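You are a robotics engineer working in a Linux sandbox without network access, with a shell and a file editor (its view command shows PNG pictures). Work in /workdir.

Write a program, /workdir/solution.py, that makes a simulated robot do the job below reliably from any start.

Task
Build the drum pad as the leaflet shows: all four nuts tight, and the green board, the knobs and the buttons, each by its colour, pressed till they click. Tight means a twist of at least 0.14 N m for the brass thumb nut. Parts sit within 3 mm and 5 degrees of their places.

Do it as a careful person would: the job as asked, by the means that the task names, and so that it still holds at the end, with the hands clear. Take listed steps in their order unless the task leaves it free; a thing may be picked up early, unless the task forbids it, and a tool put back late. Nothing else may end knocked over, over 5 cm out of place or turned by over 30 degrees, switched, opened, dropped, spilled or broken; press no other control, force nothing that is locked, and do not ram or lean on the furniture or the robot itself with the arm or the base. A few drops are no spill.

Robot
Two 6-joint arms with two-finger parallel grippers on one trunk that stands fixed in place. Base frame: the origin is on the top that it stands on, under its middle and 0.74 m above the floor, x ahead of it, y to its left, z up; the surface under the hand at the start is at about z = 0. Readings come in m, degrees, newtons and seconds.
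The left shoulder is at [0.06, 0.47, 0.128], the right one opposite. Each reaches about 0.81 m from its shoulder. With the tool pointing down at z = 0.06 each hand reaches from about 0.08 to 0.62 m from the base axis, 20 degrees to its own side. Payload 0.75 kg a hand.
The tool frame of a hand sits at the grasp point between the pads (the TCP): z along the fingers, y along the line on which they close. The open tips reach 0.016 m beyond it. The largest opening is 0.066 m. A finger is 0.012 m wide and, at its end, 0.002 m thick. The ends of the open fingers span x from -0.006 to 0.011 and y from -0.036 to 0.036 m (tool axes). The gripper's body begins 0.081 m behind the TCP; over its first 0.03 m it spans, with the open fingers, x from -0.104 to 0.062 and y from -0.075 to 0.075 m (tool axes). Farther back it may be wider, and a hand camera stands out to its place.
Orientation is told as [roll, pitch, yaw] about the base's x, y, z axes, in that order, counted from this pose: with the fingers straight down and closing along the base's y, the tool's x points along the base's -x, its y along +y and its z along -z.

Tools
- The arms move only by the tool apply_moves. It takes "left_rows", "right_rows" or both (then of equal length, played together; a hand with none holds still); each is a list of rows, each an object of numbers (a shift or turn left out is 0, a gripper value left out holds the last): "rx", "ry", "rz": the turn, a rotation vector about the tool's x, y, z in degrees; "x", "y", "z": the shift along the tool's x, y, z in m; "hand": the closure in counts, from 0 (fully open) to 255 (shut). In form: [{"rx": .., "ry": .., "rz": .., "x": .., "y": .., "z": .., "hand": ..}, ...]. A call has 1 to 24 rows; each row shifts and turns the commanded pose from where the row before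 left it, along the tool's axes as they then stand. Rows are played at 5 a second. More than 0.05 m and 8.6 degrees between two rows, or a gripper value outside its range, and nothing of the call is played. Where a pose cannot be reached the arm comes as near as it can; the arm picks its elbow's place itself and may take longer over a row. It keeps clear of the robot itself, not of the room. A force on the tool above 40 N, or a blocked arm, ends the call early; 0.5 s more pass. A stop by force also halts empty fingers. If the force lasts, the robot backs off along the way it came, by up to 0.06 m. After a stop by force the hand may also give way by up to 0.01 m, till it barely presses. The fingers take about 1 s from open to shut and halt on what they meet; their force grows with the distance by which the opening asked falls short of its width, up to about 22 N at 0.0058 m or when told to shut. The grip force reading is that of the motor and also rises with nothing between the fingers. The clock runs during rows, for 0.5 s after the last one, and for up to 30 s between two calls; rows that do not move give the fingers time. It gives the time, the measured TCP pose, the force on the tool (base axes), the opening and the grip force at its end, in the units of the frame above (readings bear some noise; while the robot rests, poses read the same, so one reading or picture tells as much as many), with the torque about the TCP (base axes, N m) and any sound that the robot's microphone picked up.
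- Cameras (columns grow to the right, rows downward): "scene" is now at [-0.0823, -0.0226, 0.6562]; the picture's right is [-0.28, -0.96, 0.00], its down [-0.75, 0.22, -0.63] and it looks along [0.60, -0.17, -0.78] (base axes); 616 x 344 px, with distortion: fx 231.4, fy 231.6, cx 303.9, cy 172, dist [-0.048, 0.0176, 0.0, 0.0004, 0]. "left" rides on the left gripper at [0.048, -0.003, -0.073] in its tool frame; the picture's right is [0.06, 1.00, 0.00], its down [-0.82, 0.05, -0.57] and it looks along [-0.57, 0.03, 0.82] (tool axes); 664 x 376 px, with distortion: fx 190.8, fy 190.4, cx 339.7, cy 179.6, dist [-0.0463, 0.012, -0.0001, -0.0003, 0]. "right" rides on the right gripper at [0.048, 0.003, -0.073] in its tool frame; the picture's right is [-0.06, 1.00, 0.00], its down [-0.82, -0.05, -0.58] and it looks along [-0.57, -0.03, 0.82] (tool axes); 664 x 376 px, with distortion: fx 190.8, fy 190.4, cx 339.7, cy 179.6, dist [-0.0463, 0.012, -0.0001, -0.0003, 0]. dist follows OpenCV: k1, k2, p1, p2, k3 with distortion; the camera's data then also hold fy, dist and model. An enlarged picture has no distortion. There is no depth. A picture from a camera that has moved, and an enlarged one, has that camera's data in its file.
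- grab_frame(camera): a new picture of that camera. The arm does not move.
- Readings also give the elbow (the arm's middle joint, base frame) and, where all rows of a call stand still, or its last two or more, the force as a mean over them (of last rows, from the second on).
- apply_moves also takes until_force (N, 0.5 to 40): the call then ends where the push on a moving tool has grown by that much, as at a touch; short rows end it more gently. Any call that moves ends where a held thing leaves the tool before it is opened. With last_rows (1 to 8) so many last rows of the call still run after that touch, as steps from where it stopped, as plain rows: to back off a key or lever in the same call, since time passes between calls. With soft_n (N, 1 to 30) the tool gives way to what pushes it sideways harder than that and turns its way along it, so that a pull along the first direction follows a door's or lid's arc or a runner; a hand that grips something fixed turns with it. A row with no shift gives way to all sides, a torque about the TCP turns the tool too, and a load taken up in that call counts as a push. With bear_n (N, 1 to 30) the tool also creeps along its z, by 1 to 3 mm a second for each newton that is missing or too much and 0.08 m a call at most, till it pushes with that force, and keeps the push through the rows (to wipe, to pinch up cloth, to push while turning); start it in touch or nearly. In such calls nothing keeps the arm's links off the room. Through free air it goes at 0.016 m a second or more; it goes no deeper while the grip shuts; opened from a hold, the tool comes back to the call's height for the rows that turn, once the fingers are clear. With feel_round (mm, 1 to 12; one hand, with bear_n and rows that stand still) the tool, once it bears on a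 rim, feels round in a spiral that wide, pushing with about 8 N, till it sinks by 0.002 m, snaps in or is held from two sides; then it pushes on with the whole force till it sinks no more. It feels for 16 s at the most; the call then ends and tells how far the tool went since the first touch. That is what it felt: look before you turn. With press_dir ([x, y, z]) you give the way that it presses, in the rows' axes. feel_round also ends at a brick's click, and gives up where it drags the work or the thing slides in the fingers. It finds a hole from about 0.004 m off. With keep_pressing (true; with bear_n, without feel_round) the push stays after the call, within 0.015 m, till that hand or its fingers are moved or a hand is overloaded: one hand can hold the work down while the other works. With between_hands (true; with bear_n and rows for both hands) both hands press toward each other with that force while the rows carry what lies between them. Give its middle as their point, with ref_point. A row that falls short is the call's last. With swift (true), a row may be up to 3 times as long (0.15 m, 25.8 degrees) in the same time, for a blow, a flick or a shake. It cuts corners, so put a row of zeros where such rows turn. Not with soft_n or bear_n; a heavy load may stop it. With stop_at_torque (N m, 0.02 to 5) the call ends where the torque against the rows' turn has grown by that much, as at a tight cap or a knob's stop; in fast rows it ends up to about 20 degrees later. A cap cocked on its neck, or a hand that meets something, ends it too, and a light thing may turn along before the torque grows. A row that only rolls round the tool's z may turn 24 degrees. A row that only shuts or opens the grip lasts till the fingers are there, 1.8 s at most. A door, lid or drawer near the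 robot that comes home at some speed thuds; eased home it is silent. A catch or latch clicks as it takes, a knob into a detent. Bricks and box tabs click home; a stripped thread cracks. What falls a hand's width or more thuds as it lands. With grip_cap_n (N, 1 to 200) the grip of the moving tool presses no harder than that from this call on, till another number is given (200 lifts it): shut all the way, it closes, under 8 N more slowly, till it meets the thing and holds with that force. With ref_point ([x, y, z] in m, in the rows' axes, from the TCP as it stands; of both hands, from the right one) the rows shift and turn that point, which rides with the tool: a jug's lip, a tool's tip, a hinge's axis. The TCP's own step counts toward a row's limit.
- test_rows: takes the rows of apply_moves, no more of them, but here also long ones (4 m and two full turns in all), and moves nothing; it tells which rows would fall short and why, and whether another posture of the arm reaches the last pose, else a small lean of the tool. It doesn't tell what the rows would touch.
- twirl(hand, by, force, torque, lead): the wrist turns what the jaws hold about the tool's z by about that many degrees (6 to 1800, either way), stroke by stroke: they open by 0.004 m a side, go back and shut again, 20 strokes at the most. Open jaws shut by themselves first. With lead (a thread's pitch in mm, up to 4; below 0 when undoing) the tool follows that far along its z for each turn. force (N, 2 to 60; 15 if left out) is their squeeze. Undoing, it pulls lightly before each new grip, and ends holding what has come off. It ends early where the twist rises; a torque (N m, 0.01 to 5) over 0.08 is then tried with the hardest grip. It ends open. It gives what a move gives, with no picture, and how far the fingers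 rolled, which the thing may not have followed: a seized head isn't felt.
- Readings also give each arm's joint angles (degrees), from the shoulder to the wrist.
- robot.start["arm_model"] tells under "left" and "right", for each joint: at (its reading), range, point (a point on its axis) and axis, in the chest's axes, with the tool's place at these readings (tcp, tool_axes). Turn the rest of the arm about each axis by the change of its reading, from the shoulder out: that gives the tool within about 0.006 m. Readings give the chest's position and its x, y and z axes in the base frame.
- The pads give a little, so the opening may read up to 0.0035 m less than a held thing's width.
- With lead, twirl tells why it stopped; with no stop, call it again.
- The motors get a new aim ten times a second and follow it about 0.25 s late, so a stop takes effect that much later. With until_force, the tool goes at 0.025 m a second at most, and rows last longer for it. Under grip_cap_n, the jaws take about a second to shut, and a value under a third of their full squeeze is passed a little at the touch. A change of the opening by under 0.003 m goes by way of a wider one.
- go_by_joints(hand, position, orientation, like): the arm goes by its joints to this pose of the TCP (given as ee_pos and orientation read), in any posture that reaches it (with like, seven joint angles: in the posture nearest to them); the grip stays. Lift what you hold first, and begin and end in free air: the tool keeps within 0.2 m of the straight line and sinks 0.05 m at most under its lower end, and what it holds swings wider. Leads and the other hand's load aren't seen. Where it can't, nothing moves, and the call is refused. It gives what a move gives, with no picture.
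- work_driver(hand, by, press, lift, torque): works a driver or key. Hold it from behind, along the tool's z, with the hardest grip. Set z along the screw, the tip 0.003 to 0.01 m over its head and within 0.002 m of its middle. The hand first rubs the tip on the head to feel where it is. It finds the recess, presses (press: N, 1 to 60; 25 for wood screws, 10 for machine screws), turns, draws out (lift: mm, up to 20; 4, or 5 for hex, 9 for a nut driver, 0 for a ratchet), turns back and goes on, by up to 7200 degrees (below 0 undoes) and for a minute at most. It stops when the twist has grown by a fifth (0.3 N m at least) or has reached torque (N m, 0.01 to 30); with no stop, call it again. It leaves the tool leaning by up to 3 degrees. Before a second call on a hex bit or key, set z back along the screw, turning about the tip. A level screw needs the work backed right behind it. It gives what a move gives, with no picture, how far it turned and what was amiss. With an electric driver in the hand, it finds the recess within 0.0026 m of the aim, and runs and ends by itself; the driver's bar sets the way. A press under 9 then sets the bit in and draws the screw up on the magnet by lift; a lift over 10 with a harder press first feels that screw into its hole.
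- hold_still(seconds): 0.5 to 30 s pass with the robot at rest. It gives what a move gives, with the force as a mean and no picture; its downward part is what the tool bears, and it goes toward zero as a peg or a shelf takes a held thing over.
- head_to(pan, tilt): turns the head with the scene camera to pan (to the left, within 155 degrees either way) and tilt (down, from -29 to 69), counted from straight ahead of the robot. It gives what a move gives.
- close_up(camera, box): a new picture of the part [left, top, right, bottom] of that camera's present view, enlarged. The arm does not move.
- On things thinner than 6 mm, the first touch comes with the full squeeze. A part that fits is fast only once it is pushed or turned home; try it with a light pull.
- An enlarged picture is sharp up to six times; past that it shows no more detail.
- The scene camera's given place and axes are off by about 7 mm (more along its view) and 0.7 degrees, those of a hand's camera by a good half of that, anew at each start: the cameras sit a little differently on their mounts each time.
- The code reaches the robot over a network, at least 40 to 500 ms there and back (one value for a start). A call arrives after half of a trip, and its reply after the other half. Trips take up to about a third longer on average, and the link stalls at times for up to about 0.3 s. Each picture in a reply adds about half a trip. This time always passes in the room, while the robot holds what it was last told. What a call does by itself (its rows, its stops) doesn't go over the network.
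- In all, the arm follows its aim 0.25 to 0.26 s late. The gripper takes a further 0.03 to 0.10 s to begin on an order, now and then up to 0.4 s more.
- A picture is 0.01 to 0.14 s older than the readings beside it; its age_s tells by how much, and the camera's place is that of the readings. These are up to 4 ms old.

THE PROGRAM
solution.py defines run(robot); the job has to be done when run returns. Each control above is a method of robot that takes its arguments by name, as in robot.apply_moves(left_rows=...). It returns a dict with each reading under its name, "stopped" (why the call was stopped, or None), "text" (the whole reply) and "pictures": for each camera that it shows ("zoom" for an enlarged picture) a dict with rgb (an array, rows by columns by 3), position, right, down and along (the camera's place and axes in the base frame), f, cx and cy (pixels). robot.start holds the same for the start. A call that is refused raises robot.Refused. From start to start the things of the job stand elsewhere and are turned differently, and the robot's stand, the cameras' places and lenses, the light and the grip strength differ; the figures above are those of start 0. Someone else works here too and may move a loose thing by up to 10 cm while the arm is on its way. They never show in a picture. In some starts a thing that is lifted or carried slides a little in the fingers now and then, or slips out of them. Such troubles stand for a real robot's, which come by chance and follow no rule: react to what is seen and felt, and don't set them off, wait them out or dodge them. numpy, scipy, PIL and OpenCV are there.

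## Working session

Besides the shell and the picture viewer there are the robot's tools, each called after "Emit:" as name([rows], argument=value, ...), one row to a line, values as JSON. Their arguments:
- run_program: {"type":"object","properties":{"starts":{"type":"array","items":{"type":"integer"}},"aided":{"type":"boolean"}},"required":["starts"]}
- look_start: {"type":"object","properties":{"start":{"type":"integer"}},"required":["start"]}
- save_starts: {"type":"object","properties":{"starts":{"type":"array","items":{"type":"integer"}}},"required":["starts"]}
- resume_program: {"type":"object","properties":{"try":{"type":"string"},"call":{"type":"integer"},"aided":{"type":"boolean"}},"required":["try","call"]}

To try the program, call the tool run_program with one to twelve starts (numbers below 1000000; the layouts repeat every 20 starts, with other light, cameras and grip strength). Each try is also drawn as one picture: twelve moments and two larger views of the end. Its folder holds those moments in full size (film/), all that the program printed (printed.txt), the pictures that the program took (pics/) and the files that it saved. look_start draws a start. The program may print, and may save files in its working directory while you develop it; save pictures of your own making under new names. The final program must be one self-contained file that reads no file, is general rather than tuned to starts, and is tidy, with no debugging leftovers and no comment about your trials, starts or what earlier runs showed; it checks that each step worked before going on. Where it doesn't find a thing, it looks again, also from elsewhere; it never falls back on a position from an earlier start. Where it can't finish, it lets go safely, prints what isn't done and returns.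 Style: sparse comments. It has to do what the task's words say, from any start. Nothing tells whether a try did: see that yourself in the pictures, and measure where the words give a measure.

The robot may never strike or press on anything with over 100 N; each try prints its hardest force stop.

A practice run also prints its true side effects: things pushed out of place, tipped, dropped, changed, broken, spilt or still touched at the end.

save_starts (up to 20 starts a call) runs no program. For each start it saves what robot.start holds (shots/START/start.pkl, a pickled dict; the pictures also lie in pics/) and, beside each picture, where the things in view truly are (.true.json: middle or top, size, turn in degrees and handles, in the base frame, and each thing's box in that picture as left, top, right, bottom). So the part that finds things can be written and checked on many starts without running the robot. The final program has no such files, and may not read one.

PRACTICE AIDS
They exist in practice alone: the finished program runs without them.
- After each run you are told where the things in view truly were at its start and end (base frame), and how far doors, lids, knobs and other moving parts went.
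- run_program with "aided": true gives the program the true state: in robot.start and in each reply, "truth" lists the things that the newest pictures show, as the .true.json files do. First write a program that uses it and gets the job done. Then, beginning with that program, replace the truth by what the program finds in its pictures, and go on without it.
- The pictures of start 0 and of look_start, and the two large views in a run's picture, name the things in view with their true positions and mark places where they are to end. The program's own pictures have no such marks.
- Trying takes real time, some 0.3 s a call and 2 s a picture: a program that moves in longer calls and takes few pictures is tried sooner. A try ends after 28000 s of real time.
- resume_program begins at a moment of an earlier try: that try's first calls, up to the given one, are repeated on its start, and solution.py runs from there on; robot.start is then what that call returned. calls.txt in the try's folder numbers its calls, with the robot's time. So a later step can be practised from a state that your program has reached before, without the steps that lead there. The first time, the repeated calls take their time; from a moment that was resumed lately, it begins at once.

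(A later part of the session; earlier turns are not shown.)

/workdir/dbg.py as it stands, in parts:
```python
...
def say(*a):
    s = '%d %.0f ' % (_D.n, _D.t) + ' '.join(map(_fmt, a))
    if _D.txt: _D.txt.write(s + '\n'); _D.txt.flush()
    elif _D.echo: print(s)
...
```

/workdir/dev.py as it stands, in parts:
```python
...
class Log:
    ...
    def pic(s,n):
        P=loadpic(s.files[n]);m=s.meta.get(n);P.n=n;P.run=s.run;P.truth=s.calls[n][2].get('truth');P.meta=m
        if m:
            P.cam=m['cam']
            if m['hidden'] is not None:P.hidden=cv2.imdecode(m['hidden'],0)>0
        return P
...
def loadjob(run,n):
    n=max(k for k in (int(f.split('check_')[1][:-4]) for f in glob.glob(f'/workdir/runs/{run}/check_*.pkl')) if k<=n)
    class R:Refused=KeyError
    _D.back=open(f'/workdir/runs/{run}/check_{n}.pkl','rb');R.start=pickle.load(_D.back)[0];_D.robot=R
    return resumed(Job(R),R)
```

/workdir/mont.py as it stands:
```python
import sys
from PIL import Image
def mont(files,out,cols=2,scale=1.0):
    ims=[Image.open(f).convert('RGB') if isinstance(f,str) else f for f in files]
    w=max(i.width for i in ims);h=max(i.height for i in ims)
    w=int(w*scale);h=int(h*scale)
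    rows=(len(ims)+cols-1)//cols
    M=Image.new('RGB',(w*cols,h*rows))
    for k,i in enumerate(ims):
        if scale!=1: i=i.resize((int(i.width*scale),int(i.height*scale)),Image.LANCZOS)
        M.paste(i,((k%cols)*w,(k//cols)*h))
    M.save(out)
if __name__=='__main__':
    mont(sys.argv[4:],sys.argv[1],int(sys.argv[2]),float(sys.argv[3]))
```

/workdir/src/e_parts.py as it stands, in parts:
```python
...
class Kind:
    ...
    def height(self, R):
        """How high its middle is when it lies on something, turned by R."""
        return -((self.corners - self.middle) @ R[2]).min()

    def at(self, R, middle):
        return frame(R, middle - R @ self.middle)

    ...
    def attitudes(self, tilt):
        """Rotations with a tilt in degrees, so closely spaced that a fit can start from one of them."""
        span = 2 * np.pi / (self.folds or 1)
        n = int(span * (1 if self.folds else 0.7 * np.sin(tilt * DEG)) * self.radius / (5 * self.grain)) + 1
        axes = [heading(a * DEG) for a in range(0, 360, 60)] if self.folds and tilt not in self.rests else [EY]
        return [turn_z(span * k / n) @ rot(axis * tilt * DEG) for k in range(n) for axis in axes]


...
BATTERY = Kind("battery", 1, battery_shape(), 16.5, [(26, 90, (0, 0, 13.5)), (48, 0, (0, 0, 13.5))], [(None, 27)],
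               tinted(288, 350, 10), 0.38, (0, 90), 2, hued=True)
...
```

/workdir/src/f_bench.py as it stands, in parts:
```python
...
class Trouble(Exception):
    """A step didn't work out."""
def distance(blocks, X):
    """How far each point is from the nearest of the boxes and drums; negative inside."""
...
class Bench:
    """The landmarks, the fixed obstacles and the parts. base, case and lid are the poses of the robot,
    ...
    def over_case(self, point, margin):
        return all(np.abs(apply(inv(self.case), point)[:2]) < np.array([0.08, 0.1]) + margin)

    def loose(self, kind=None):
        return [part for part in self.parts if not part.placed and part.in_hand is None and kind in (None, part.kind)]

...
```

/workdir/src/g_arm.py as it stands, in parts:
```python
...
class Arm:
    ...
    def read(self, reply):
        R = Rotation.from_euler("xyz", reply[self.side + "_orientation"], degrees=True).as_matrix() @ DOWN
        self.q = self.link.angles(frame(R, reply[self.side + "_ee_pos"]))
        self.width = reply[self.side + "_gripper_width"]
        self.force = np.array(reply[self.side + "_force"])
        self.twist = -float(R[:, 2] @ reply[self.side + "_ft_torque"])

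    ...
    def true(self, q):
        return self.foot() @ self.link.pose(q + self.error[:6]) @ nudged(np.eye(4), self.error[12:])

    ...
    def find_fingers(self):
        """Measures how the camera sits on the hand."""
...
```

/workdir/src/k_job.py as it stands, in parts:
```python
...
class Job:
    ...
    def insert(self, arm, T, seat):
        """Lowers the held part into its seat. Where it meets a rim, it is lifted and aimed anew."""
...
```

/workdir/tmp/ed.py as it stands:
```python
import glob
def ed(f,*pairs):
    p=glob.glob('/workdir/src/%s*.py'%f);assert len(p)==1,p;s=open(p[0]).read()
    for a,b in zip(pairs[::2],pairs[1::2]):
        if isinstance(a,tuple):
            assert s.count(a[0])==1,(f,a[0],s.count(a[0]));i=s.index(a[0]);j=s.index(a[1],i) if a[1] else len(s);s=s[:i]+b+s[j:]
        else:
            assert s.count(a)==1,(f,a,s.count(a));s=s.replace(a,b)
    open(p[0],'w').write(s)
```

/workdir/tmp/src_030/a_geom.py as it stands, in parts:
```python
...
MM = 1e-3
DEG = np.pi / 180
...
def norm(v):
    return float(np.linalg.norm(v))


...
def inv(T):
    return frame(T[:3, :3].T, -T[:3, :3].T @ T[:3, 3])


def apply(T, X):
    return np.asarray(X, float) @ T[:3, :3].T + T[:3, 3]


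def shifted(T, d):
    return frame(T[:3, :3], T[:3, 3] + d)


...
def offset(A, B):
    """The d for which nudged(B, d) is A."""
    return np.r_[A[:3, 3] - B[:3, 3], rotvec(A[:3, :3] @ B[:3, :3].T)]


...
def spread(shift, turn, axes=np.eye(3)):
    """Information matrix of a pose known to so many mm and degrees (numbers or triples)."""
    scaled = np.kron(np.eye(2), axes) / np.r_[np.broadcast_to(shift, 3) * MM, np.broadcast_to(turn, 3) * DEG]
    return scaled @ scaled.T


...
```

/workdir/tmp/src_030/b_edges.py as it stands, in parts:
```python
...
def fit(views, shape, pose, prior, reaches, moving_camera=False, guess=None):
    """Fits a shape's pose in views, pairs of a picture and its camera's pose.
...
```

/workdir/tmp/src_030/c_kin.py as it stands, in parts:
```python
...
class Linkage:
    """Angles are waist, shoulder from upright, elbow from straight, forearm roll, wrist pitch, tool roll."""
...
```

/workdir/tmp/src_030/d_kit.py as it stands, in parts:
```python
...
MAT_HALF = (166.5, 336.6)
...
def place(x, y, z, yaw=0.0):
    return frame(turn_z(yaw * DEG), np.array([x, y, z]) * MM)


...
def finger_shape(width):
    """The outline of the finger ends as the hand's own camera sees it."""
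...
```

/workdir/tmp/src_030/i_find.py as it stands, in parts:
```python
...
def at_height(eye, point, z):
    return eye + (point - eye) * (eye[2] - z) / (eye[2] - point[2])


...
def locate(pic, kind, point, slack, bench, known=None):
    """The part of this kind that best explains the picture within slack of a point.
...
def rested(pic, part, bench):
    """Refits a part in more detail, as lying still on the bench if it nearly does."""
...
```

View /workdir/tmp/a.png

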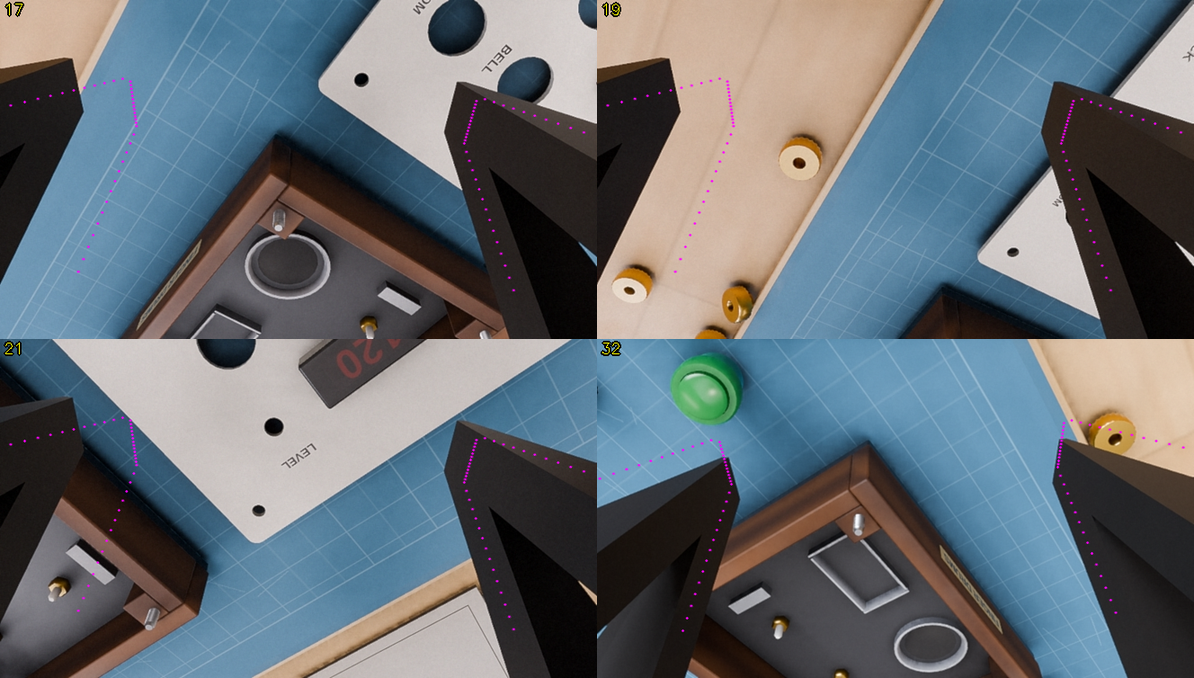

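```bash
cd /workdir/tmp; python3 - <<'E'
from ed import ed
ed('g_arm','''        shape, prior = finger_shape(self.width), spread(3.5, 0.25)
        found = max((fit([(pic, np.eye(4))], shape, self.mount, prior, [30, 24, 16, 10, 6, 4, 2, 2], True,
                         shifted(self.mount, np.array([x, y, 0]) * MM)) for x in (-4, 1, 6) for y in (-4, 0, 4)),
                    key=lambda f: f.count)
''','''        shape, prior = finger_shape(self.width), spread((3, 3, 5.5), 0.25, self.mount[:3, :3])
        guesses = [self.mount @ place(x, y, z) for x in (-9, -3, 3, 9) for y in (-9, -3, 3, 9) for z in (-11, 0, 11)]
        found = max((fit([(pic, np.eye(4))], shape, self.mount, prior, [30, 24, 16, 10, 6, 4, 2, 2], True, G) for G in guesses),
                    key=lambda f: f.count)
''','''            if self.find_fingers():
                break
''','''            if self.find_fingers():
                break
        else:
            raise Trouble("the %s hand's camera doesn't find its fingers" % self.side)
''')
E
cd ..; grep -h " kit " runs/0[23]*/say.txt | awk '{print $4}' | sort -n | uniq -c | head -12;  grep -h " kit " runs/0[23]*/say.txt | sort -u | sed 's/.*\] \[//; s/\]//' | python3 -c "
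import sys,numpy as np
a=np.loadtxt(sys.stdin);print(len(a),a.mean(0).round(1),a.std(0).round(1),a.min(0),a.max(0))"; grep -c " kit " runs/0[23]*/say.txt | grep -v ":[01]$"; head -20 runs/034_start219/calls.txt | cut -c1-150
```

```text
      3 0.87
      6 0.88
      3 0.89
      6 0.90
     18 0.91
     23 0.92
     24 0.93
     17 0.94
90 [-1.7 -1.3 -1.1  0.1  0.1  0.1] [4.4 2.3 7.8 0.5 0.4 0.3] [-11.8  -6.  -23.5  -1.4  -0.8  -0.7] [13.8  4.8 17.1  1.   1.   0.9]
1 0.9 s go_by_joints
2 2.9 s apply_moves
3 3.8 s go_by_joints
4 5.8 s apply_moves
5 7.1 s head_to
6 7.6 s grab_frame
7 8.2 s close_up
8 8.6 s close_up
9 9.2 s close_up
10 9.6 s close_up
11 9.9 s close_up
12 10.3 s close_up
13 10.7 s close_up
14 11.1 s close_up
15 11.5 s close_up
16 19.3 s apply_moves
17 19.6 s close_up
18 21.8 s apply_moves
19 22.2 s close_up
20 25.0 s apply_moves
```

```bash
cd /workdir; grep -n "guesses = \[self.mount\|find its fingers" src/g_arm.py; cat > tmp/k1.py <<'E'
import sys;sys.path.insert(0,'/workdir')
from dev import *
import time
rng=np.random.default_rng(0);bad=np.zeros(2);N=0
for d in sorted(glob.glob('/workdir/runs/034_start*')+glob.glob('/workdir/runs/027_start*')):
    L=Log(os.path.basename(d));b=Bench([Linkage(L.start,s).shoulder for s in('left','right')])
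    ps=[L.pic(n) for n in(7,8)]
    def go(views,guesses):
        return max((fit(views,b.landmarks,np.eye(4),spread(20,.8),[20,14,10,6,4,2,1.5],guess=G) for G in guesses),key=lambda f:f.count)
    G0=[place(x,y,0) for x in(-8,8) for y in(-8,8)]
    G1=[place(x-.6*z,y,z) for x in(-8,8) for y in(-8,8) for z in(-18,0,18)]
    t=go([(p,p.cam) for p in ps],G0)
    for k in range(3):
        z=rng.choice([-1,1])*rng.uniform(15,32);e=np.array([-.5*z+rng.normal(0,4),rng.normal(0,4),z]);D=place(*e)
        views=[(p,D@inv(t.pose)@p.cam) for p in ps];t0=time.time()
        r=[go(views,G) for G in(G0,G1)];err=np.array([norm(offset(x.pose,D)[:3])/MM for x in r]);bad+=err>2;N+=1
        if (err>2).any():print(d[-8:],e,err,[round(x.share,2) for x in r],time.time()-t0)
print(N,bad)
E
time python3 tmp/k1.py; grep -h " kit " runs/0[23]*/say.txt | sort -u | sed 's/.*\] \[//; s/\]//' | python3 -c "
import sys,numpy as np
a=np.loadtxt(sys.stdin);print(np.polyfit(a[:,2],a[:,0],1),np.corrcoef(a[:,:3].T).round(2))"
```

```text
128:        guesses = [self.mount @ place(x, y, z) for x in (-9, -3, 3, 9) for y in (-9, -3, 3, 9) for z in (-11, 0, 11)]
343:            raise Trouble("the %s hand's camera doesn't find its fingers" % self.side)
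66 [0. 0.]
[-0.53809943 -2.30268706] [[ 1.   -0.49 -0.94]
 [-0.49  1.    0.47]
 [-0.94  0.47  1.  ]]
real	0m48.976s
user	0m48.738s
sys	0m0.124s
```

```bash
cd /workdir; for s in 212 213 214 221 223; do echo == $s; grep -n "TROUBLE" runs/034_start$s/say.txt | cut -c1-120; done; cat tmp/s.sh; cat tmp/w.py; cat tmp/m.py
```

```text
== 212
236:269 411 TROUBLE the back left nut doesn't go in
== 213
75:94 160 TROUBLE the battery can't be reached
== 214
22:42 77 TROUBLE the fingers missed the board
75:100 174 TROUBLE the loudspeaker isn't in its place
== 221
133:155 227 TROUBLE the fingers missed the nut
== 223
77:98 150 TROUBLE the battery slipped out
#!/bin/sh
# s.sh RUN_START from to [width]
awk -v a=$2 -v b=$3 '$1>=a && $1<=b' /workdir/runs/$(echo $1 | sed 's/_/_start/')/say.txt | grep -v "stops so far: [0-9]*$" | sed 's/np.float64//g' | cut -c1-${4:-150}
"""python3 tmp/w.py cols scale RUN:n,n RUN:n  -> pictures with fitted parts"""
import sys;sys.path.insert(0,'/workdir')
from dev import *
ims=[]
for a in sys.argv[3:]:
    run,ns=a.split(':');L=Log(run.replace('_','_start'));P={v['pic']:v for n,v in L.of('part')}
    for n in map(int,ns.split(',')):
        p=L.pic(n);p.rgb=(255*(p.rgb/255.)**.75).astype(np.uint8);v=P.get(n)
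        im=draw(p,[k for k in KINDS if k.name==v['kind']][0].shape,inv(p.cam)@v['pose'],1) if v else Image.fromarray(p.rgb)
        ims.append(label(im,'%s %d'%(run,n)))
mont(ims,'/workdir/tmp/a.png',int(sys.argv[1]),float(sys.argv[2]))
"""python3 tmp/m.py cols scale RUN:n,n ...  -> raw pictures of a run"""
import sys,glob
from PIL import Image,ImageDraw
import numpy as np
ims=[]
for a in sys.argv[3:]:
    run,ns=a.split(':')
    for n in ns.split(','):
        f=glob.glob('/workdir/runs/%s/pics/%03d_*.png'%(run.replace('_','_start'),int(n)))[0]
        im=Image.fromarray((255*(np.array(Image.open(f).convert('RGB'))/255.)**.75).astype(np.uint8))
        s=float(sys.argv[2]);im=im.resize((int(664*s),int(376*s)),Image.LANCZOS)
        d=ImageDraw.Draw(im);d.rectangle([0,0,90,12],fill='black');d.text((2,0),'%s %s'%(run,n),fill='yellow');ims.append(im)
c=int(sys.argv[1]);w,h=ims[0].size
out=Image.new('RGB',(c*w,-(-len(ims)//c)*h))
for i,im in enumerate(ims):out.paste(im,(i%c*w,i//c*h))
out.save('/workdir/tmp/a.png')
```

```bash
cd /workdir; tmp/s.sh 034_212 128 200 140 | grep -v creep; echo ...;  tmp/s.sh 034_212 255 310 140 | grep -v creep
```

```text
128 205 note
128 205 examine plate 0.86 [0.1 232.5 28.9] 0.31 ERR[0.1 0.5 -0.1] tilt 0/0 foot 21 True
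128 205 grip plate 0.59 ('left', 0, 10, (4.71238898038469), (0.1), 0.012) [-28.3 19.9 106.0 -7.1 50.0 68.5]
132 213 closed 21.30 [0.4 0.6 -0.1 -0.1 0.0 -0.4]
134 215 hold 0.76 0.76 [0.4 -0.0 -0.0 -0.1 -0.2 -0.4] [2.8 -0.0 12.0] 21.30 ERR[-0.4 0.8 -1.0] tilt 0/0 foot 59
134 215 way in 0.13 [-53.0 43.6 62.0 -1.9 67.2 39.3]
136 218 look left 1.67 0.98 36.94 [0.2 -0.0 0.3 -0.1 -0.0 0.0] True
137 218 hold 0.69 0.69 [0.3 0.2 -0.5 0.1 -0.0 -0.1] [3.1 0.2 11.7] 21.30 ERR[-0.4 0.4 0.0] tilt 0/1 foot 84
139 221 head plate 0.93 216.79 [-0.4 -0.4 0.0 0.0 -0.0 -0.4]
148 232 aimed [0.1 -0.0 18.1 0.2 0.0 0.6] ERR[-0.0 0.1 -0.5] tilt 0/1 foot 71
149 234   at [-0.3 0.6 12.5] 12.25 [4.6 -5.1 -1.2]
150 236   at [-0.1 -0.1 8.2] 7.50 [2.7 -4.1 1.0]
151 237   at [-0.1 0.0 5.2] 2.75 [3.8 -3.8 0.7]
152 239   at [-0.1 -0.5 1.4] -2.00 [1.0 -2.5 -0.1]
155 242 seated 0.88 0.87 [0.1 0.0 0.2 -0.3 -0.1 0.8] ERR[-0.4 -0.2 -0.4] tilt 0/0 foot 55
157 247 case 0.87 [0.1 -0.0 0.0 0.0 -0.0 0.7] 0.95 [-0.4 -0.2 0.0 0.0 -0.0 -0.0]
157 247 ===== placed top plate
157 247 ===== back left nut 0
159 252 look left 2.26 0.64 50.84 [0.5 0.1 1.2 0.1 0.5 0.2] True
160 252 note
160 252 examine nut 0.68 [-200.2 79.1 6.3] 179.85 ERR[0.8 2.1 -0.7] tilt 179/180 foot 0 True
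160 252 grip nut 22.65 ('left', 0, 150, (0.0), (18.8), 0.012) [-78.2 44.1 79.0 4.3 87.7 -2.0]
162 259 look left 2.18 0.00 0.00 [0.0 0.0 0.0 0.0 0.0 0.0] False
163 259 note
163 259 examine nut 0.57 [-200.3 79.1 5.9] 179.96 ERR[0.7 2.1 -1.1] tilt 179/180 foot 0 False
163 259 grip nut 21.82 ('left', 0, 150, (0.0), (18.8), 0.012) [-78.6 44.0 79.1 4.9 87.5 -1.1]
166 268 closed 20.70 [-0.1 -0.6 0.2 0.9 0.1 -0.1]
168 270 hold 0.44 0.47 [0.0 -0.0 -0.2 -0.0 -0.0 -0.0] [1.4 -0.0 15.3] 20.70 ERR[-0.3 2.3 -1.0] tilt 179/180 foot 40
168 270 way in inf False
168 270 way down 3.25 45.00 89.09 [-127.8 153.7 32.1] [-37.8 28.7 109.9 -37.9 71.0 139.5]
170 275 look left 2.17 0.77 40.97 [1.0 -0.4 0.3 -0.4 -0.0 -0.1] True
174 282 grip nut 14.32 ('left', 0, 60, (0.0), (10.9), 0.012) [-82.5 21.3 112.8 35.6 60.5 50.8]
176 288 look left 2.16 0.86 108.68 [-0.1 -2.1 0.1 0.2 0.0 0.1] True
177 288 note
177 288 examine nut 0.63 [-133.9 151.3 19.7] 89.98 ERR[0.1 -0.7 -0.3] tilt 89/90 foot 5 True
177 288 grip nut 13.72 ('left', 0, 60, (0.0), (10.9), 0.012) [-82.8 22.3 113.0 37.2 60.8 48.5]
180 296 closed 20.70 [0.2 0.5 1.0 -0.1 -0.2 -0.7]
182 298 hold 0.47 0.51 [0.0 -0.2 0.5 -0.0 0.0 0.0] [2.1 -0.2 13.1] 20.70 ERR[-0.2 -0.2 -0.6] tilt 90/90 foot 44
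182 298 way in 0.91 [-45.2 22.1 119.7 7.4 -21.3 -3.1]
185 306 look left 1.78 0.61 117.69 [-0.3 -1.2 -0.1 0.2 0.1 -0.1] True
186 306 hold 0.46 0.47 [-0.3 0.2 2.5 -0.0 -0.1 0.0] [2.0 0.0 15.2] 20.40 ERR[-0.3 -0.7 -0.6] tilt 0/1 foot 80
192 314 aimed [-0.6 1.9 4.8 1.1 1.0 -0.4] ERR[-0.8 0.6 -0.2] tilt 1/1 foot 67
193 316   at [1.4 -0.8 3.2] 1.15 [0.6 1.2 6.0]
194 318   at [3.5 -4.2 3.3] -2.50 [-6.0 4.2 6.0]
196 320 look left 1.59 0.50 92.65 [0.2 -0.1 0.1 0.1 0.1 -0.0] True
197 320 hold 0.48 0.48 [-0.9 0.0 1.6 0.0 0.0 -0.1] [1.9 -0.0 15.4] 20.40 ERR[-0.1 -0.4 -0.2] tilt 0/1 foot 79
...
257 395 aimed [1.9 1.7 5.2 0.5 0.2 -0.2] ERR[-0.4 0.4 0.2] tilt 0/1 foot 67
258 397   at [0.3 -0.1 3.5] 1.15 [2.1 0.1 3.2]
259 398   at [-0.5 -1.4 2.9] -2.50 [-7.7 5.1 4.5]
261 400 look left 1.55 0.59 114.01 [-0.1 0.2 0.1 0.1 0.1 0.1] True
262 400 hold 0.48 0.48 [-0.3 -0.2 0.5 0.1 0.1 -0.1] [2.0 -0.1 14.4] 20.40 ERR[-0.8 -0.1 0.1] tilt 0/2 foot 78
266 406 aimed [-1.4 -1.8 5.8 0.9 0.5 -0.2] ERR[-0.7 -0.2 -0.2] tilt 1/2 foot 68
267 408   at [1.5 -1.8 3.7] 1.15 [1.5 1.0 4.5]
268 409   at [2.3 -2.7 3.2] -2.50 [-2.1 1.2 -0.4]
269 411 TROUBLE the back left nut doesn't go in
269 411 ===== back left nut 1
270 413 way down 2.39 45.00 0.74 [138.7 216.8 30.2] [-10.8 49.6 71.5 -39.0 79.3 122.2]
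272 417 look left 1.93 0.54 47.10 [1.2 0.4 0.4 -0.1 -0.1 0.2] True
278 429 case 0.88 [0.1 -0.1 0.0 0.0 -0.0 -0.0] 0.95 [-0.4 -0.2 0.0 0.0 -0.0 -0.1]
284 429 note
284 429 grip nut 2.16 ('left', 0, 10, (-0.0), (0.0), 0.012) [-27.4 34.9 86.2 2.3 48.6 0.3]
286 438 look left 1.65 0.80 33.29 [0.2 0.2 0.2 -0.1 -0.3 -0.1] True
287 438 note
287 438 examine nut 0.65 [135.7 210.7 15.7] 0.07 ERR[-0.3 -0.3 -0.3] tilt 0/0 foot 9 True
287 438 grip nut 0.13 ('left', 0, 10, (-0.0), (0.0), 0.012) [-28.5 34.9 86.0 4.8 49.2 -1.8]
291 447 closed 20.70 [1.2 -0.8 2.0 0.6 0.7 0.1]
293 449 hold 0.63 0.67 [-0.2 0.0 -0.4 -0.0 -0.5 0.0] [4.5 0.0 13.4] 20.70 ERR[-0.7 0.2 0.4] tilt 0/0 foot 49
293 449 way in 0.01 [-46.1 34.6 75.4 5.2 61.6 -4.3]
295 451 look left 1.56 0.87 165.33 [-0.1 0.3 -0.1 -0.0 -0.0 0.0] True
296 451 hold 0.67 0.68 [-0.2 0.0 0.2 0.1 -0.4 -0.0] [4.2 0.1 13.8] 20.70 ERR[-0.0 0.1 0.2] tilt 0/1 foot 79
302 460 aimed [-0.2 1.0 4.7 0.7 0.6 -0.0] ERR[-0.4 -0.4 0.7] tilt 0/2 foot 66
303 462   at [1.3 -0.7 3.4] 1.15 [-2.6 2.2 1.0]
304 463   at [0.7 -0.1 0.3] -2.50 [-2.5 4.2 4.7]
307 466 seated 0.49 0.41 [0.3 0.3 0.2 1.5 -0.5 -0.0] ERR[-0.0 -0.2 0.2] tilt 1/0 foot 63
307 466 ===== placed back left nut
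309 472 look left 1.81 0.82 183.73 [-1.1 0.1 -0.5 -0.1 -0.1 -0.0] True
310 472 nut 0.51 [64.6 84.9 62.7] 0.05 ERR[-0.4 -0.1 0.2] tilt 0/0 foot 63
```

```bash
cd /workdir; tmp/s.sh 034_214 10 104 170 | grep -v creep; echo; tmp/s.sh 034_221 140 175 170 | grep -v creep
```

```text
15 9 note plate 0.87 [  1. 233.  26.] 0, board 0.72 [ 153. -185.   37.] 1, knob 0.71 [ -27. -220.   17.] 2, speaker 0.71 [   5. -309.   20.] 1, knob 0.70 [  31. -130.   1
17 23 fingers left 0.80 [7.3 1.4 -8.5 0.1 -0.0 -0.2] [1.3 0.1 0.1 -0.0 0.0 0.0]
19 26 look left 35.95 0.92 395.96 [4.8 -4.5 2.8 -1.3 -1.1 -0.5] True
21 31 look left 3.18 0.85 309.93 [-0.7 -0.2 -0.6 0.2 -0.0 -0.1] True
23 35 look left 2.47 0.90 314.83 [-0.6 -0.9 -0.2 0.1 0.1 -0.0] True
25 39 look left 2.58 0.90 285.92 [0.2 0.2 0.5 -0.1 0.0 0.0] True
28 48 fingers right 0.88 [3.8 0.5 -2.2 -0.1 -0.1 0.3] [0.9 -0.2 0.2 0.1 -0.0 -0.0]
30 51 look right 41.43 0.85 353.20 [6.2 -0.1 -2.7 -2.5 -3.1 1.6] True
32 55 look right 2.88 0.87 308.42 [0.5 -1.2 0.2 0.1 0.2 0.1] True
34 59 look right 2.42 0.85 276.40 [0.2 0.3 -0.2 0.0 0.3 -0.0] True
36 63 look right 2.46 0.86 266.07 [0.5 -0.4 0.1 -0.0 -0.2 -0.0] True
36 63 grip board 2.10 ('right', 0, 15, (4.71238898038469), (0.4), 0.012) [31.8 49.7 58.7 17.9 63.8 -57.6]
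38 68 look right 3.14 0.86 36.86 [1.1 0.8 0.7 0.1 0.0 0.1] True
39 68 note
39 68 examine board 0.71 [151.4 -183.9 38.5] 1.10 ERR[0.4 0.1 0.5] tilt 1/0 foot 16 True
39 68 grip board 0.86 ('right', 0, 15, (4.71238898038469), (0.4), 0.012) [32.1 49.0 59.9 17.6 62.9 -57.3]
42 77 closed 24.40 [0.5 1.0 -1.4 -0.0 0.3 -0.1]
42 77 TROUBLE the fingers missed the board
42 77 ===== green board 1
46 85 case 0.91 [0.0 -0.0 0.0 0.0 -0.0 -0.0] 0.95 [-0.6 -0.1 0.0 0.0 -0.0 -0.1]
52 85 note
52 85 grip board 3.71 ('right', 0, 15, (4.71238898038469), (0.4), 0.012) [32.4 48.7 61.0 17.1 61.5 -54.2]
54 98 look right 2.31 0.92 35.87 [0.3 0.0 -0.1 -0.1 0.0 0.1] True
55 98 note
55 98 examine board 0.70 [149.1 -183.4 38.9] 1.10 ERR[1.1 -0.4 0.9] tilt 1/0 foot 16 True
55 98 grip board 0.77 ('right', 0, 15, (4.71238898038469), (0.4), 0.012) [32.4 48.1 61.5 17.4 61.4 -54.2]
57 105 closed 18.90 [-0.5 -0.4 -0.4 -0.1 0.3 -0.1]
59 107 hold 0.67 0.66 [-0.5 -0.4 -0.0 1.4 -0.0 -0.3] [2.0 -0.2 11.7] 18.90 ERR[-0.6 0.2 1.0] tilt 0/1 foot 53
59 107 way in 0.45 [54.4 60.7 35.2 13.6 72.2 -36.1]
61 111 look right 1.96 0.88 139.81 [-0.0 0.4 -0.2 0.0 0.1 -0.0] True
62 111 hold 0.75 0.75 [0.5 -0.1 -1.5 -0.0 0.5 0.2] [2.5 -0.3 10.2] 18.90 ERR[-0.3 -0.7 1.1] tilt 0/1 foot 52
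65 116 aimed [0.3 -0.1 11.1 -0.6 0.6 -0.1] ERR[-0.9 -0.1 1.0] tilt 0/1 foot 37
66 119   at [0.7 0.2 6.8] 7.00 [-8.7 -11.4 -1.0]
67 121   at [0.1 -0.2 3.5] 3.00 [5.5 6.1 1.1]
68 122    > apply_moves heard: snap
70 124 seated 0.81 0.81 [0.1 -0.0 1.5 -0.3 -0.1 -0.1] ERR[-0.4 -0.2 1.4] tilt 0/0 foot 27
70 124 ===== placed green board
70 124 ===== loudspeaker 0
70 124 grip speaker 1.37 ('right', 0, 15, (0.0), (0.4), 0.012) [35.3 14.0 116.4 3.7 35.0 -0.3]
72 129 look right 2.01 0.92 24.97 [-0.4 0.1 -0.7 -0.0 0.1 0.0] False
73 129 note
73 129 examine speaker 0.71 [7.6 -310.2 18.5] 0.15 ERR[0.6 -0.2 1.5] tilt 0/0 foot 9 False
73 129 grip speaker 0.46 ('right', 0, 15, (0.0), (0.4), 0.012) [34.7 14.0 116.9 4.3 33.4 -0.9]
76 137 closed 20.90 [-0.1 0.0 -0.4 -0.0 0.2 0.2]
78 139 hold 0.68 0.69 [1.4 -0.1 -0.9 -0.2 -0.1 0.0] [4.3 -0.1 10.7] 20.90 ERR[-0.6 -1.3 1.5] tilt 0/0 foot 47
78 139 way in 0.28 [63.4 60.2 37.5 8.4 67.6 -19.6]
80 144 look right 1.59 0.87 119.39 [0.2 -0.2 -0.2 0.2 -0.0 -0.2] True
81 144 hold 0.65 0.66 [0.8 0.1 -1.5 -0.0 -0.3 0.0] [4.6 -0.0 10.2] 20.90 ERR[-1.1 -1.5 1.4] tilt 0/0 foot 46
84 149 aimed [-0.1 -0.3 7.6 -0.5 0.2 -0.3] ERR[-0.4 -0.5 0.2] tilt 0/1 foot 27
85 152   at [0.7 1.6 5.4] 2.75 [-5.6 -13.0 0.0]
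86 154   at [0.7 1.3 4.5] -1.50 [4.0 7.9 4.9]
88 156 look right 1.56 0.85 110.44 [0.1 0.0 0.5 0.3 -0.0 -0.3] True
89 156 hold 0.63 0.69 [-1.0 -0.1 0.3 -0.1 -1.3 0.0] [3.2 -0.2 11.9] 20.90 ERR[-0.9 -0.3 0.3] tilt 0/1 foot 39
95 166 aimed [-0.8 0.4 7.3 0.0 -0.2 0.2] ERR[-1.2 -0.8 0.9] tilt 0/1 foot 27
96 168   at [1.7 0.1 4.9] 2.75 [2.7 8.4 1.8]
97 170   at [0.2 0.3 1.4] -1.50 [3.3 7.6 1.4]
100 174 seated 0.65 0.57 [0.0 1.4 -0.0 7.3 -1.2 0.5] ERR[-0.5 -0.9 -0.5] tilt 7/0 foot 21
100 174 TROUBLE the loudspeaker isn't in its place
100 174 ===== loudspeaker 1
104 184 case 0.89 [0.0 0.0 0.0 0.0 -0.0 -0.0] 0.95 [-0.6 -0.0 0.0 0.0 -0.0 -0.0]

140 202   at [-0.1 -1.0 13.9] 12.25 [3.1 -4.9 1.1]
141 203   at [-0.1 -0.9 10.7] 7.50 [-6.6 7.3 1.3]
142 205   at [0.1 -0.1 5.9] 2.75 [1.0 -1.0 1.8]
143 207   at [0.2 -0.4 1.0] -2.00 [-5.2 7.7 1.4]
146 210 seated 0.88 0.88 [0.7 -0.1 0.2 -0.0 -0.3 -0.4] ERR[0.1 -0.4 -0.4] tilt 0/0 foot 55
148 214 case 0.85 [0.4 -0.3 0.0 0.0 -0.0 -0.6] 0.96 [-0.5 -0.3 0.0 0.0 -0.0 -0.0]
148 214 ===== placed top plate
148 214 ===== back left nut 0
148 214 grip nut 2.18 ('left', 0, 15, (-0.0), (0.0), 0.012) [-64.2 19.8 109.6 1.3 38.5 -8.1]
150 219 look left 1.97 0.69 152.76 [0.3 -0.2 -1.0 0.0 0.1 0.2] True
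151 219 note
151 219 examine nut 0.71 [-119.3 68.3 16.2] 0.19 ERR[-0.3 0.3 0.2] tilt 0/0 foot 9 True
151 219 grip nut 0.30 ('left', 0, 15, (0.0), (0.0), 0.012) [-62.2 19.3 109.9 -5.4 38.3 -1.3]
155 227 closed 0.00 [1.6 -0.1 1.4 0.9 0.5 0.1]
155 227 TROUBLE the fingers missed the nut
155 227 ===== back left nut 1
159 234 case 0.85 [-0.0 0.0 0.0 0.0 -0.0 0.0] 0.96 [-0.5 -0.3 0.0 0.0 -0.0 -0.0]
165 234 note nut 0.67 [-111.  121.   14.] 2,
165 234 grip nut 2.05 ('left', 0, 10, (-0.0), (0.0), 0.012) [-58.4 16.4 113.3 -1.9 44.9 -4.9]
167 243 look left 1.59 0.70 224.58 [0.2 0.5 -0.1 -0.2 0.3 -0.0] True
168 243 note
168 243 examine nut 0.71 [-111.3 121.2 15.9] 0.10 ERR[-0.3 1.2 -0.1] tilt 0/0 foot 9 True
168 243 grip nut 0.18 ('left', 0, 10, (0.0), (0.0), 0.012) [-57.1 15.2 114.8 -5.4 42.6 -1.3]
170 249 closed 20.50 [1.0 -0.4 -0.1 -0.1 0.2 0.1]
172 251 hold 0.67 0.69 [-0.4 0.1 0.8 -0.2 -0.5 0.0] [3.5 0.1 12.5] 20.50 ERR[-0.8 0.2 -0.4] tilt 0/0 foot 47
172 251 way in 0.02 [-41.0 34.1 75.6 -6.4 63.8 3.9]
175 256 look left 1.70 0.82 160.31 [0.3 0.1 0.2 0.1 -0.0 -0.1] True
```

```bash
cd /workdir; tmp/s.sh 034_214 39 46 200; grep -h "examine board" runs/0[23]*/say.txt | awk '{print $6,$7}' | tr -d '[' | python3 -c "
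import sys,numpy as np
a=np.loadtxt(sys.stdin);u,c=np.unique((a/10).round()*10,axis=0,return_counts=True);print(np.c_[u,c])"; python3 tmp/w.py 2 0.9 034_214:38,39,55,100; python3 - <<'E'
import sys;sys.path.insert(0,'/workdir')
from dev import *
L=Log('034_start214')
for n in(40,41,42,43,44):print(n,L.calls[n][0],{k:v for k,v in L.calls[n][2].items() if k in('right_gripper_width','right_grip_force','right_force','t')})
E
```

```text
39 68 note
39 68 examine board 0.71 [151.4 -183.9 38.5] 1.10 ERR[0.4 0.1 0.5] tilt 1/0 foot 16 True
39 68 grip board 0.86 ('right', 0, 15, (4.71238898038469), (0.4), 0.012) [32.1 49.0 59.9 17.6 62.9 -57.3]
41 75   creep [-0.9 0.7 -0.8] miss [0.1 -0.2 -1.8]
42 77 closed 24.40 [0.5 1.0 -1.4 -0.0 0.3 -0.1]
42 77 TROUBLE the fingers missed the board
42 77 ===== green board 1
46 85 case 0.91 [0.0 -0.0 0.0 0.0 -0.0 -0.0] 0.95 [-0.6 -0.1 0.0 0.0 -0.0 -0.1]
[[-140. -300.    1.]
 [  10.   -0.    6.]
 [  30.    0.    1.]
 [  40.  -30.    3.]
 [  40.   -0.    6.]
 [  50.  -40.    1.]
 [  50.  -30.    4.]
 [ 100. -200.    5.]
 [ 100. -140.    1.]
 [ 110. -230.    3.]
 [ 120. -290.    1.]
 [ 120. -220.    8.]
 [ 130. -290.    3.]
 [ 130. -260.    3.]
 [ 130. -230.    4.]
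 [ 140. -230.   61.]
 [ 150. -180.    7.]
 [ 170. -270.   12.]
 [ 190. -280.    4.]]
40 apply_moves {'t': 73.8, 'right_force': [-0.8, -1.4, 1.7], 'right_gripper_width': 0.032, 'right_grip_force': 0.0}
41 apply_moves {'t': 75.4, 'right_force': [-4.5, -2.4, 1.4], 'right_gripper_width': 0.032, 'right_grip_force': 0.2}
42 apply_moves {'t': 76.7, 'right_force': [3.1, 0.2, 4.8], 'right_gripper_width': 0.0244, 'right_grip_force': 28.9}
43 apply_moves {'t': 78.1, 'right_force': [2.1, -0.2, 2.6], 'right_gripper_width': 0.0347, 'right_grip_force': 1.0}
44 apply_moves {'t': 80.3, 'right_force': [-0.4, 0.5, -3.1], 'right_gripper_width': 0.0344, 'right_grip_force': 0.1}
```

View /workdir/tmp/a.png

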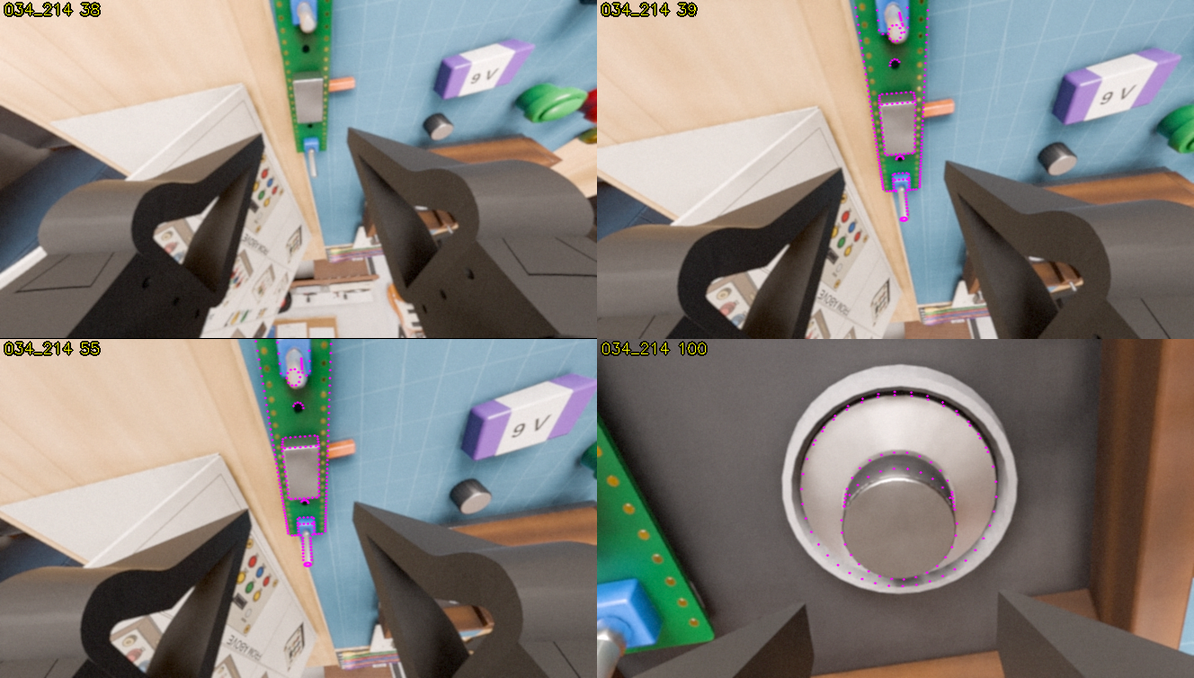

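```bash
cd /workdir; tmp/s.sh 034_213 84 125 170 | grep -v creep; grep -h "examine battery" runs/0[23]*_start{13,33,53,73,93,113,133,153,173,213}/say.txt 2>/dev/null | cut -c1-130; python3 tmp/w.py 2 0.9 034_213:90,91,93,94
```

```text
86 148 aimed [-0.1 -0.5 5.1 0.3 -0.0 -0.1] ERR[-0.4 -0.7 -0.3] tilt 0/0 foot 26
87 150   at [0.4 0.0 5.2] 2.75 [3.5 5.6 1.5]
88 152   at [0.2 0.2 0.2] -1.50 [1.0 3.1 2.8]
91 155 seated 0.61 0.56 [-0.5 -0.4 0.4 2.1 1.5 -0.0] ERR[-0.6 -0.9 -0.0] tilt 2/0 foot 21
91 155 ===== placed loudspeaker
91 155 ===== battery 0
91 155 grip battery 1.59 ('right', 0, 5, (4.71238898038469), (0.3), 0.012) [20.0 40.3 76.6 5.0 57.2 -11.0]
93 160 look right 2.05 0.69 4.38 [-0.1 -0.0 -0.0 0.0 0.0 -0.0] False
94 160 note
94 160 examine battery 0.72 [162.3 -330.3 9.6] 91.08 ERR[0.3 5.7 -7.4] tilt 91/0 foot 9 False
94 160 grip battery inf None None
94 160 TROUBLE the battery can't be reached
94 160 ===== battery 1
98 170 case 0.89 [0.0 -0.0 0.0 0.0 -0.0 -0.0] 0.96 [-0.5 -0.1 0.0 0.0 -0.0 -0.0]
104 170 note battery 0.73 [ 171. -341.    8.] 0,
104 170 grip battery 2.75 ('right', 0, 5, (4.71238898038469), (0.3), 0.012) [20.1 40.5 76.3 4.7 57.4 -10.7]
106 181 look right 2.04 0.78 6.88 [-0.0 -0.0 -0.0 -0.0 0.0 0.0] False
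107 181 note
107 181 examine battery 0.75 [162.2 -336.6 18.7] 0.53 ERR[0.2 -0.6 1.7] tilt 0/0 foot 9 False
107 181 grip battery 0.34 ('right', 0, 5, (4.71238898038469), (0.3), 0.012) [21.0 39.2 76.6 4.8 59.4 -10.2]
110 189 closed 25.00 [-0.5 -0.3 -0.5 -0.1 0.5 -0.2]
112 191 hold 0.77 0.77 [-0.3 -0.3 0.3 0.7 -0.4 -0.1] [2.1 -0.1 11.8] 25.00 ERR[0.1 -0.4 0.5] tilt 0/0 foot 46
112 191 way in 0.10 [60.8 51.1 52.8 6.5 71.9 -31.2]
114 197 look right 1.59 0.81 187.13 [0.1 0.8 0.4 0.0 -0.1 -0.1] True
115 197 hold 0.77 0.77 [0.5 0.1 -0.7 0.2 0.5 0.1] [2.6 0.0 11.0] 25.00 ERR[-0.9 -0.4 0.3] tilt 0/1 foot 42
121 207 aimed [-0.3 0.1 8.4 -1.0 0.5 0.2] ERR[-0.6 0.1 0.3] tilt 1/1 foot 29
122 210   at [1.1 3.0 6.8] 3.25 [-1.5 -1.2 1.0]
123 212   at [-0.1 0.2 0.8] -1.50 [0.6 0.6 0.2]
90 118 examine battery 0.68 [161.2 -330.4 10.2] 91.69 ERR[-0.8 5.6 -6.8] tilt 91/0 foot 9 False
103 132 examine battery 0.75 [161.7 -336.3 18.8] 0.52 ERR[-0.3 -0.3 1.8] tilt 0/0 foot 9 False
89 134 examine battery 0.71 [161.1 -330.9 10.2] 91.23 ERR[-0.9 5.1 -6.8] tilt 91/0 foot 9 False
102 151 examine battery 0.76 [161.4 -336.4 18.7] 0.62 ERR[-0.6 -0.4 1.7] tilt 0/0 foot 9 False
131 206 examine battery 0.70 [161.6 -330.1 8.4] 91.23 ERR[-0.4 5.9 -8.6] tilt 91/0 foot 9 False
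144 224 examine battery 0.77 [161.4 -336.7 18.2] 0.64 ERR[-0.6 -0.7 1.2] tilt 0/0 foot 9 False
122 187 examine battery 0.76 [161.9 -336.6 18.9] 0.50 ERR[-0.1 -0.6 1.9] tilt 0/0 foot 9 False
94 160 examine battery 0.72 [162.3 -330.3 9.6] 91.08 ERR[0.3 5.7 -7.4] tilt 91/0 foot 9 False
107 181 examine battery 0.75 [162.2 -336.6 18.7] 0.53 ERR[0.2 -0.6 1.7] tilt 0/0 foot 9 FalseTraceback (most recent call last):
  File "/workdir/tmp/w.py", line 8, in <module>
    p=L.pic(n);p.rgb=(255*(p.rgb/255.)**.75).astype(np.uint8);v=P.get(n)
  File "/workdir/dev.py", line 64, in pic
    P=loadpic(s.files[n]);m=s.meta.get(n);P.n=n;P.run=s.run;P.truth=s.calls[n][2].get('truth');P.meta=m
              ~~~~~~~^^^
KeyError: 90
```

View /workdir/tmp/a.png

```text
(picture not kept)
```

```bash
cd /workdir; python3 tmp/w.py 2 0.9 034_213:94,107 && cat > tmp/b1.py <<'E'
import sys;sys.path.insert(0,'/workdir')
from dev import *
run,n='034_start213',94
J=loadjob(run,n-1);L=Log(run);pic=L.pic(n);b=J.bench;part=b.loose(BATTERY)[0]
print(part.middle/MM,part.tilt/DEG,part.merit)
s=locate(pic,BATTERY,part.middle,0.016,b,part)
for p in sorted(s.rivals,key=lambda p:-p.credit)[:12]:print(round(p.credit,3),round(p.merit,3),p.middle/MM,round(p.tilt/DEG),round(distance(b.floors,apply(p.pose,BATTERY.corners)).min()/MM,1),round(rested(pic,p,b).merit,3))
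E
python3 tmp/b1.py
```

```text
[ 170.53 -340.91    8.54] 0.6857079333403452 0.7172457013786477
0.717 0.721 [ 162.27 -330.34    9.64] 91 -11.5 0.689
0.713 0.717 [ 162.27 -330.36    9.66] 91 -11.5 0.687
0.705 0.71 [ 162.29 -330.45    9.7 ] 92 -11.3 0.68
0.703 0.709 [ 162.29 -330.47    9.73] 92 -11.3 0.683
0.7 0.706 [ 162.32 -330.44    9.64] 92 -11.3 0.681
0.7 0.706 [ 162.3  -330.47    9.73] 92 -11.3 0.683
0.667 0.673 [ 162.32 -330.45    9.65] 92 -11.3 0.68
0.667 0.673 [ 162.3  -330.49    9.75] 92 -11.3 0.683
0.549 0.556 [ 162.33 -330.51    9.69] 92 -11.2 0.68
0.536 0.555 [ 166.54 -332.81    9.66] 10 -10.1 0.559
0.535 0.554 [ 166.55 -332.8     9.63] 10 -10.1 0.561
0.535 0.552 [ 167.4  -334.36    9.71] 9 -8.6 0.515
```

View /workdir/tmp/a.png

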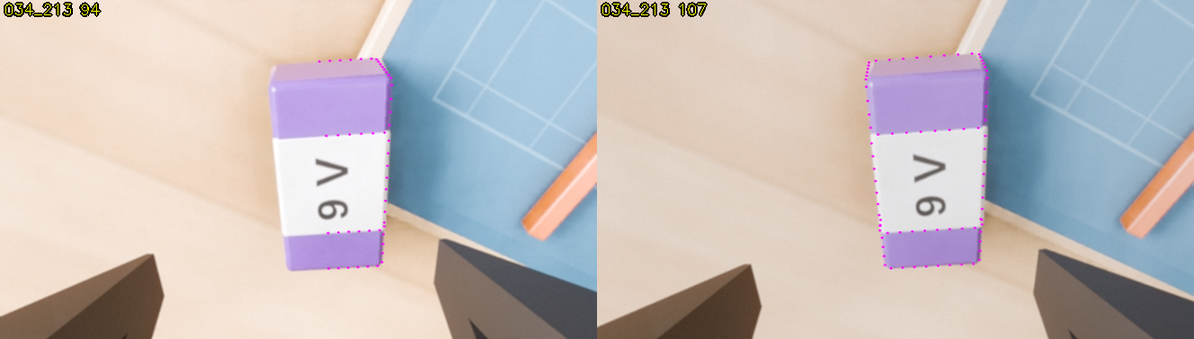

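```bash
cd /workdir/tmp; rm -rf src_035; cp -r ../src src_035; python3 - <<'E'
from ed import ed
ed('i_find','''    for tilt in kind.rests + slants:
        poses = [kind.at(R, point if perched else at_height(eye, point, bench.level(point) + kind.height(R))) for R in kind.attitudes(tilt)]
''','''    by_mat_edge = (0.94, 1.06) if known and not bench.over_case(point, 0.02) else ()
    for tilt, level in product(kind.rests + slants, {bench.level(point * k) for k in (1, *by_mat_edge)}):
        poses = [kind.at(R, point if perched else at_height(eye, point, level + kind.height(R))) for R in kind.attitudes(tilt)]
''')
ed('a_geom','from itertools import chain, islice, zip_longest','from itertools import chain, islice, product, zip_longest')
E
cd ..; sed -n '/^def versus/,/^def /p' dbg.py; cat > tmp/b2.py <<'E'
import sys;sys.path.insert(0,'/workdir')
from dev import *
import re,dev
new=locate
ns=dict(vars(dev));exec(open('/workdir/tmp/src_035/i_find.py').read(),ns);old=ns['locate']
N=0;E=[]
for d in sorted(glob.glob('/workdir/runs/02[1-7]_start*')+glob.glob('/workdir/runs/034_start*')):
    if not os.path.exists(d+'/say.txt'):continue
    run=os.path.basename(d);L=None
    for l in open(d+'/say.txt'):
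        m=re.match(r'(\d+) \d+ examine ([a-z ]+) ([\d.]+) \[(.*?)\] ([\d.]+) ERR\[(.*?)\] tilt \d+/(\d+)',l)
        if not m:continue
        n=int(m[1]);p=np.array(m[4].split(),float)*MM;true=p-np.array(m[6].split(),float)*MM;tt=int(m[7])
        edge=(np.abs(true[:2])/(np.add(MAT_HALF,4)*MM)).max()
        if not .9<edge<1.1 or norm(true-p)>.02:continue
        try:J=loadjob(run,n-1)
        except Exception as e:continue
        L=L or Log(run);pic=L.pic(n);b=J.bench;b.__dict__.setdefault('strayed',None)
        c=[q for q in b.loose() if q.kind.name==m[2] and norm(q.middle-true)<.025]
        if not c:continue
        part=c[0]
        if len({b.level(part.middle*k) for k in(1,.94,1.06)})<2:continue
        r=[rested(pic,f(pic,part.kind,part.middle,.016,b,part),b) for f in(old,new)];N+=1
        e=[norm(x.middle-true)/MM for x in r]+[abs(x.tilt/DEG-tt) for x in r];E.append(e)
        if abs(e[0]-e[1])>.7 or max(e[2:])>10:print(run,n,m[2],true/MM,tt,np.array(e))
print(N,np.mean(E,0))
E
time python3 tmp/b2.py
```

```text
def versus(part, pic):
    note('part', dict(kind=part.kind.name, pose=part.pose, pic=pic.n))
    t = _near(part.kind, part.middle)
    return '' if t is None else 'ERR%s tilt %d/%d foot %.0f' % (_fmt((part.middle - t['centre'] + _D.c) / MM), part.tilt / DEG, t['tilt'], t['foot_top_z'][0] / MM)
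def nut_truth(stud):
021_start80 384 nut [-177.    4.   10.] 53 [ 3.34  3.36 38.38 38.36]
025_start133 90 battery [ 162. -336.   17.] 0 [ 8.81  1.34 91.69  0.31]
034_start213 94 battery [ 162. -336.   17.] 0 [ 9.35  1.68 91.08  0.38]
51 [1.26 0.97 4.62 1.05]
real	0m38.638s
user	0m55.988s
sys	0m0.452s
```

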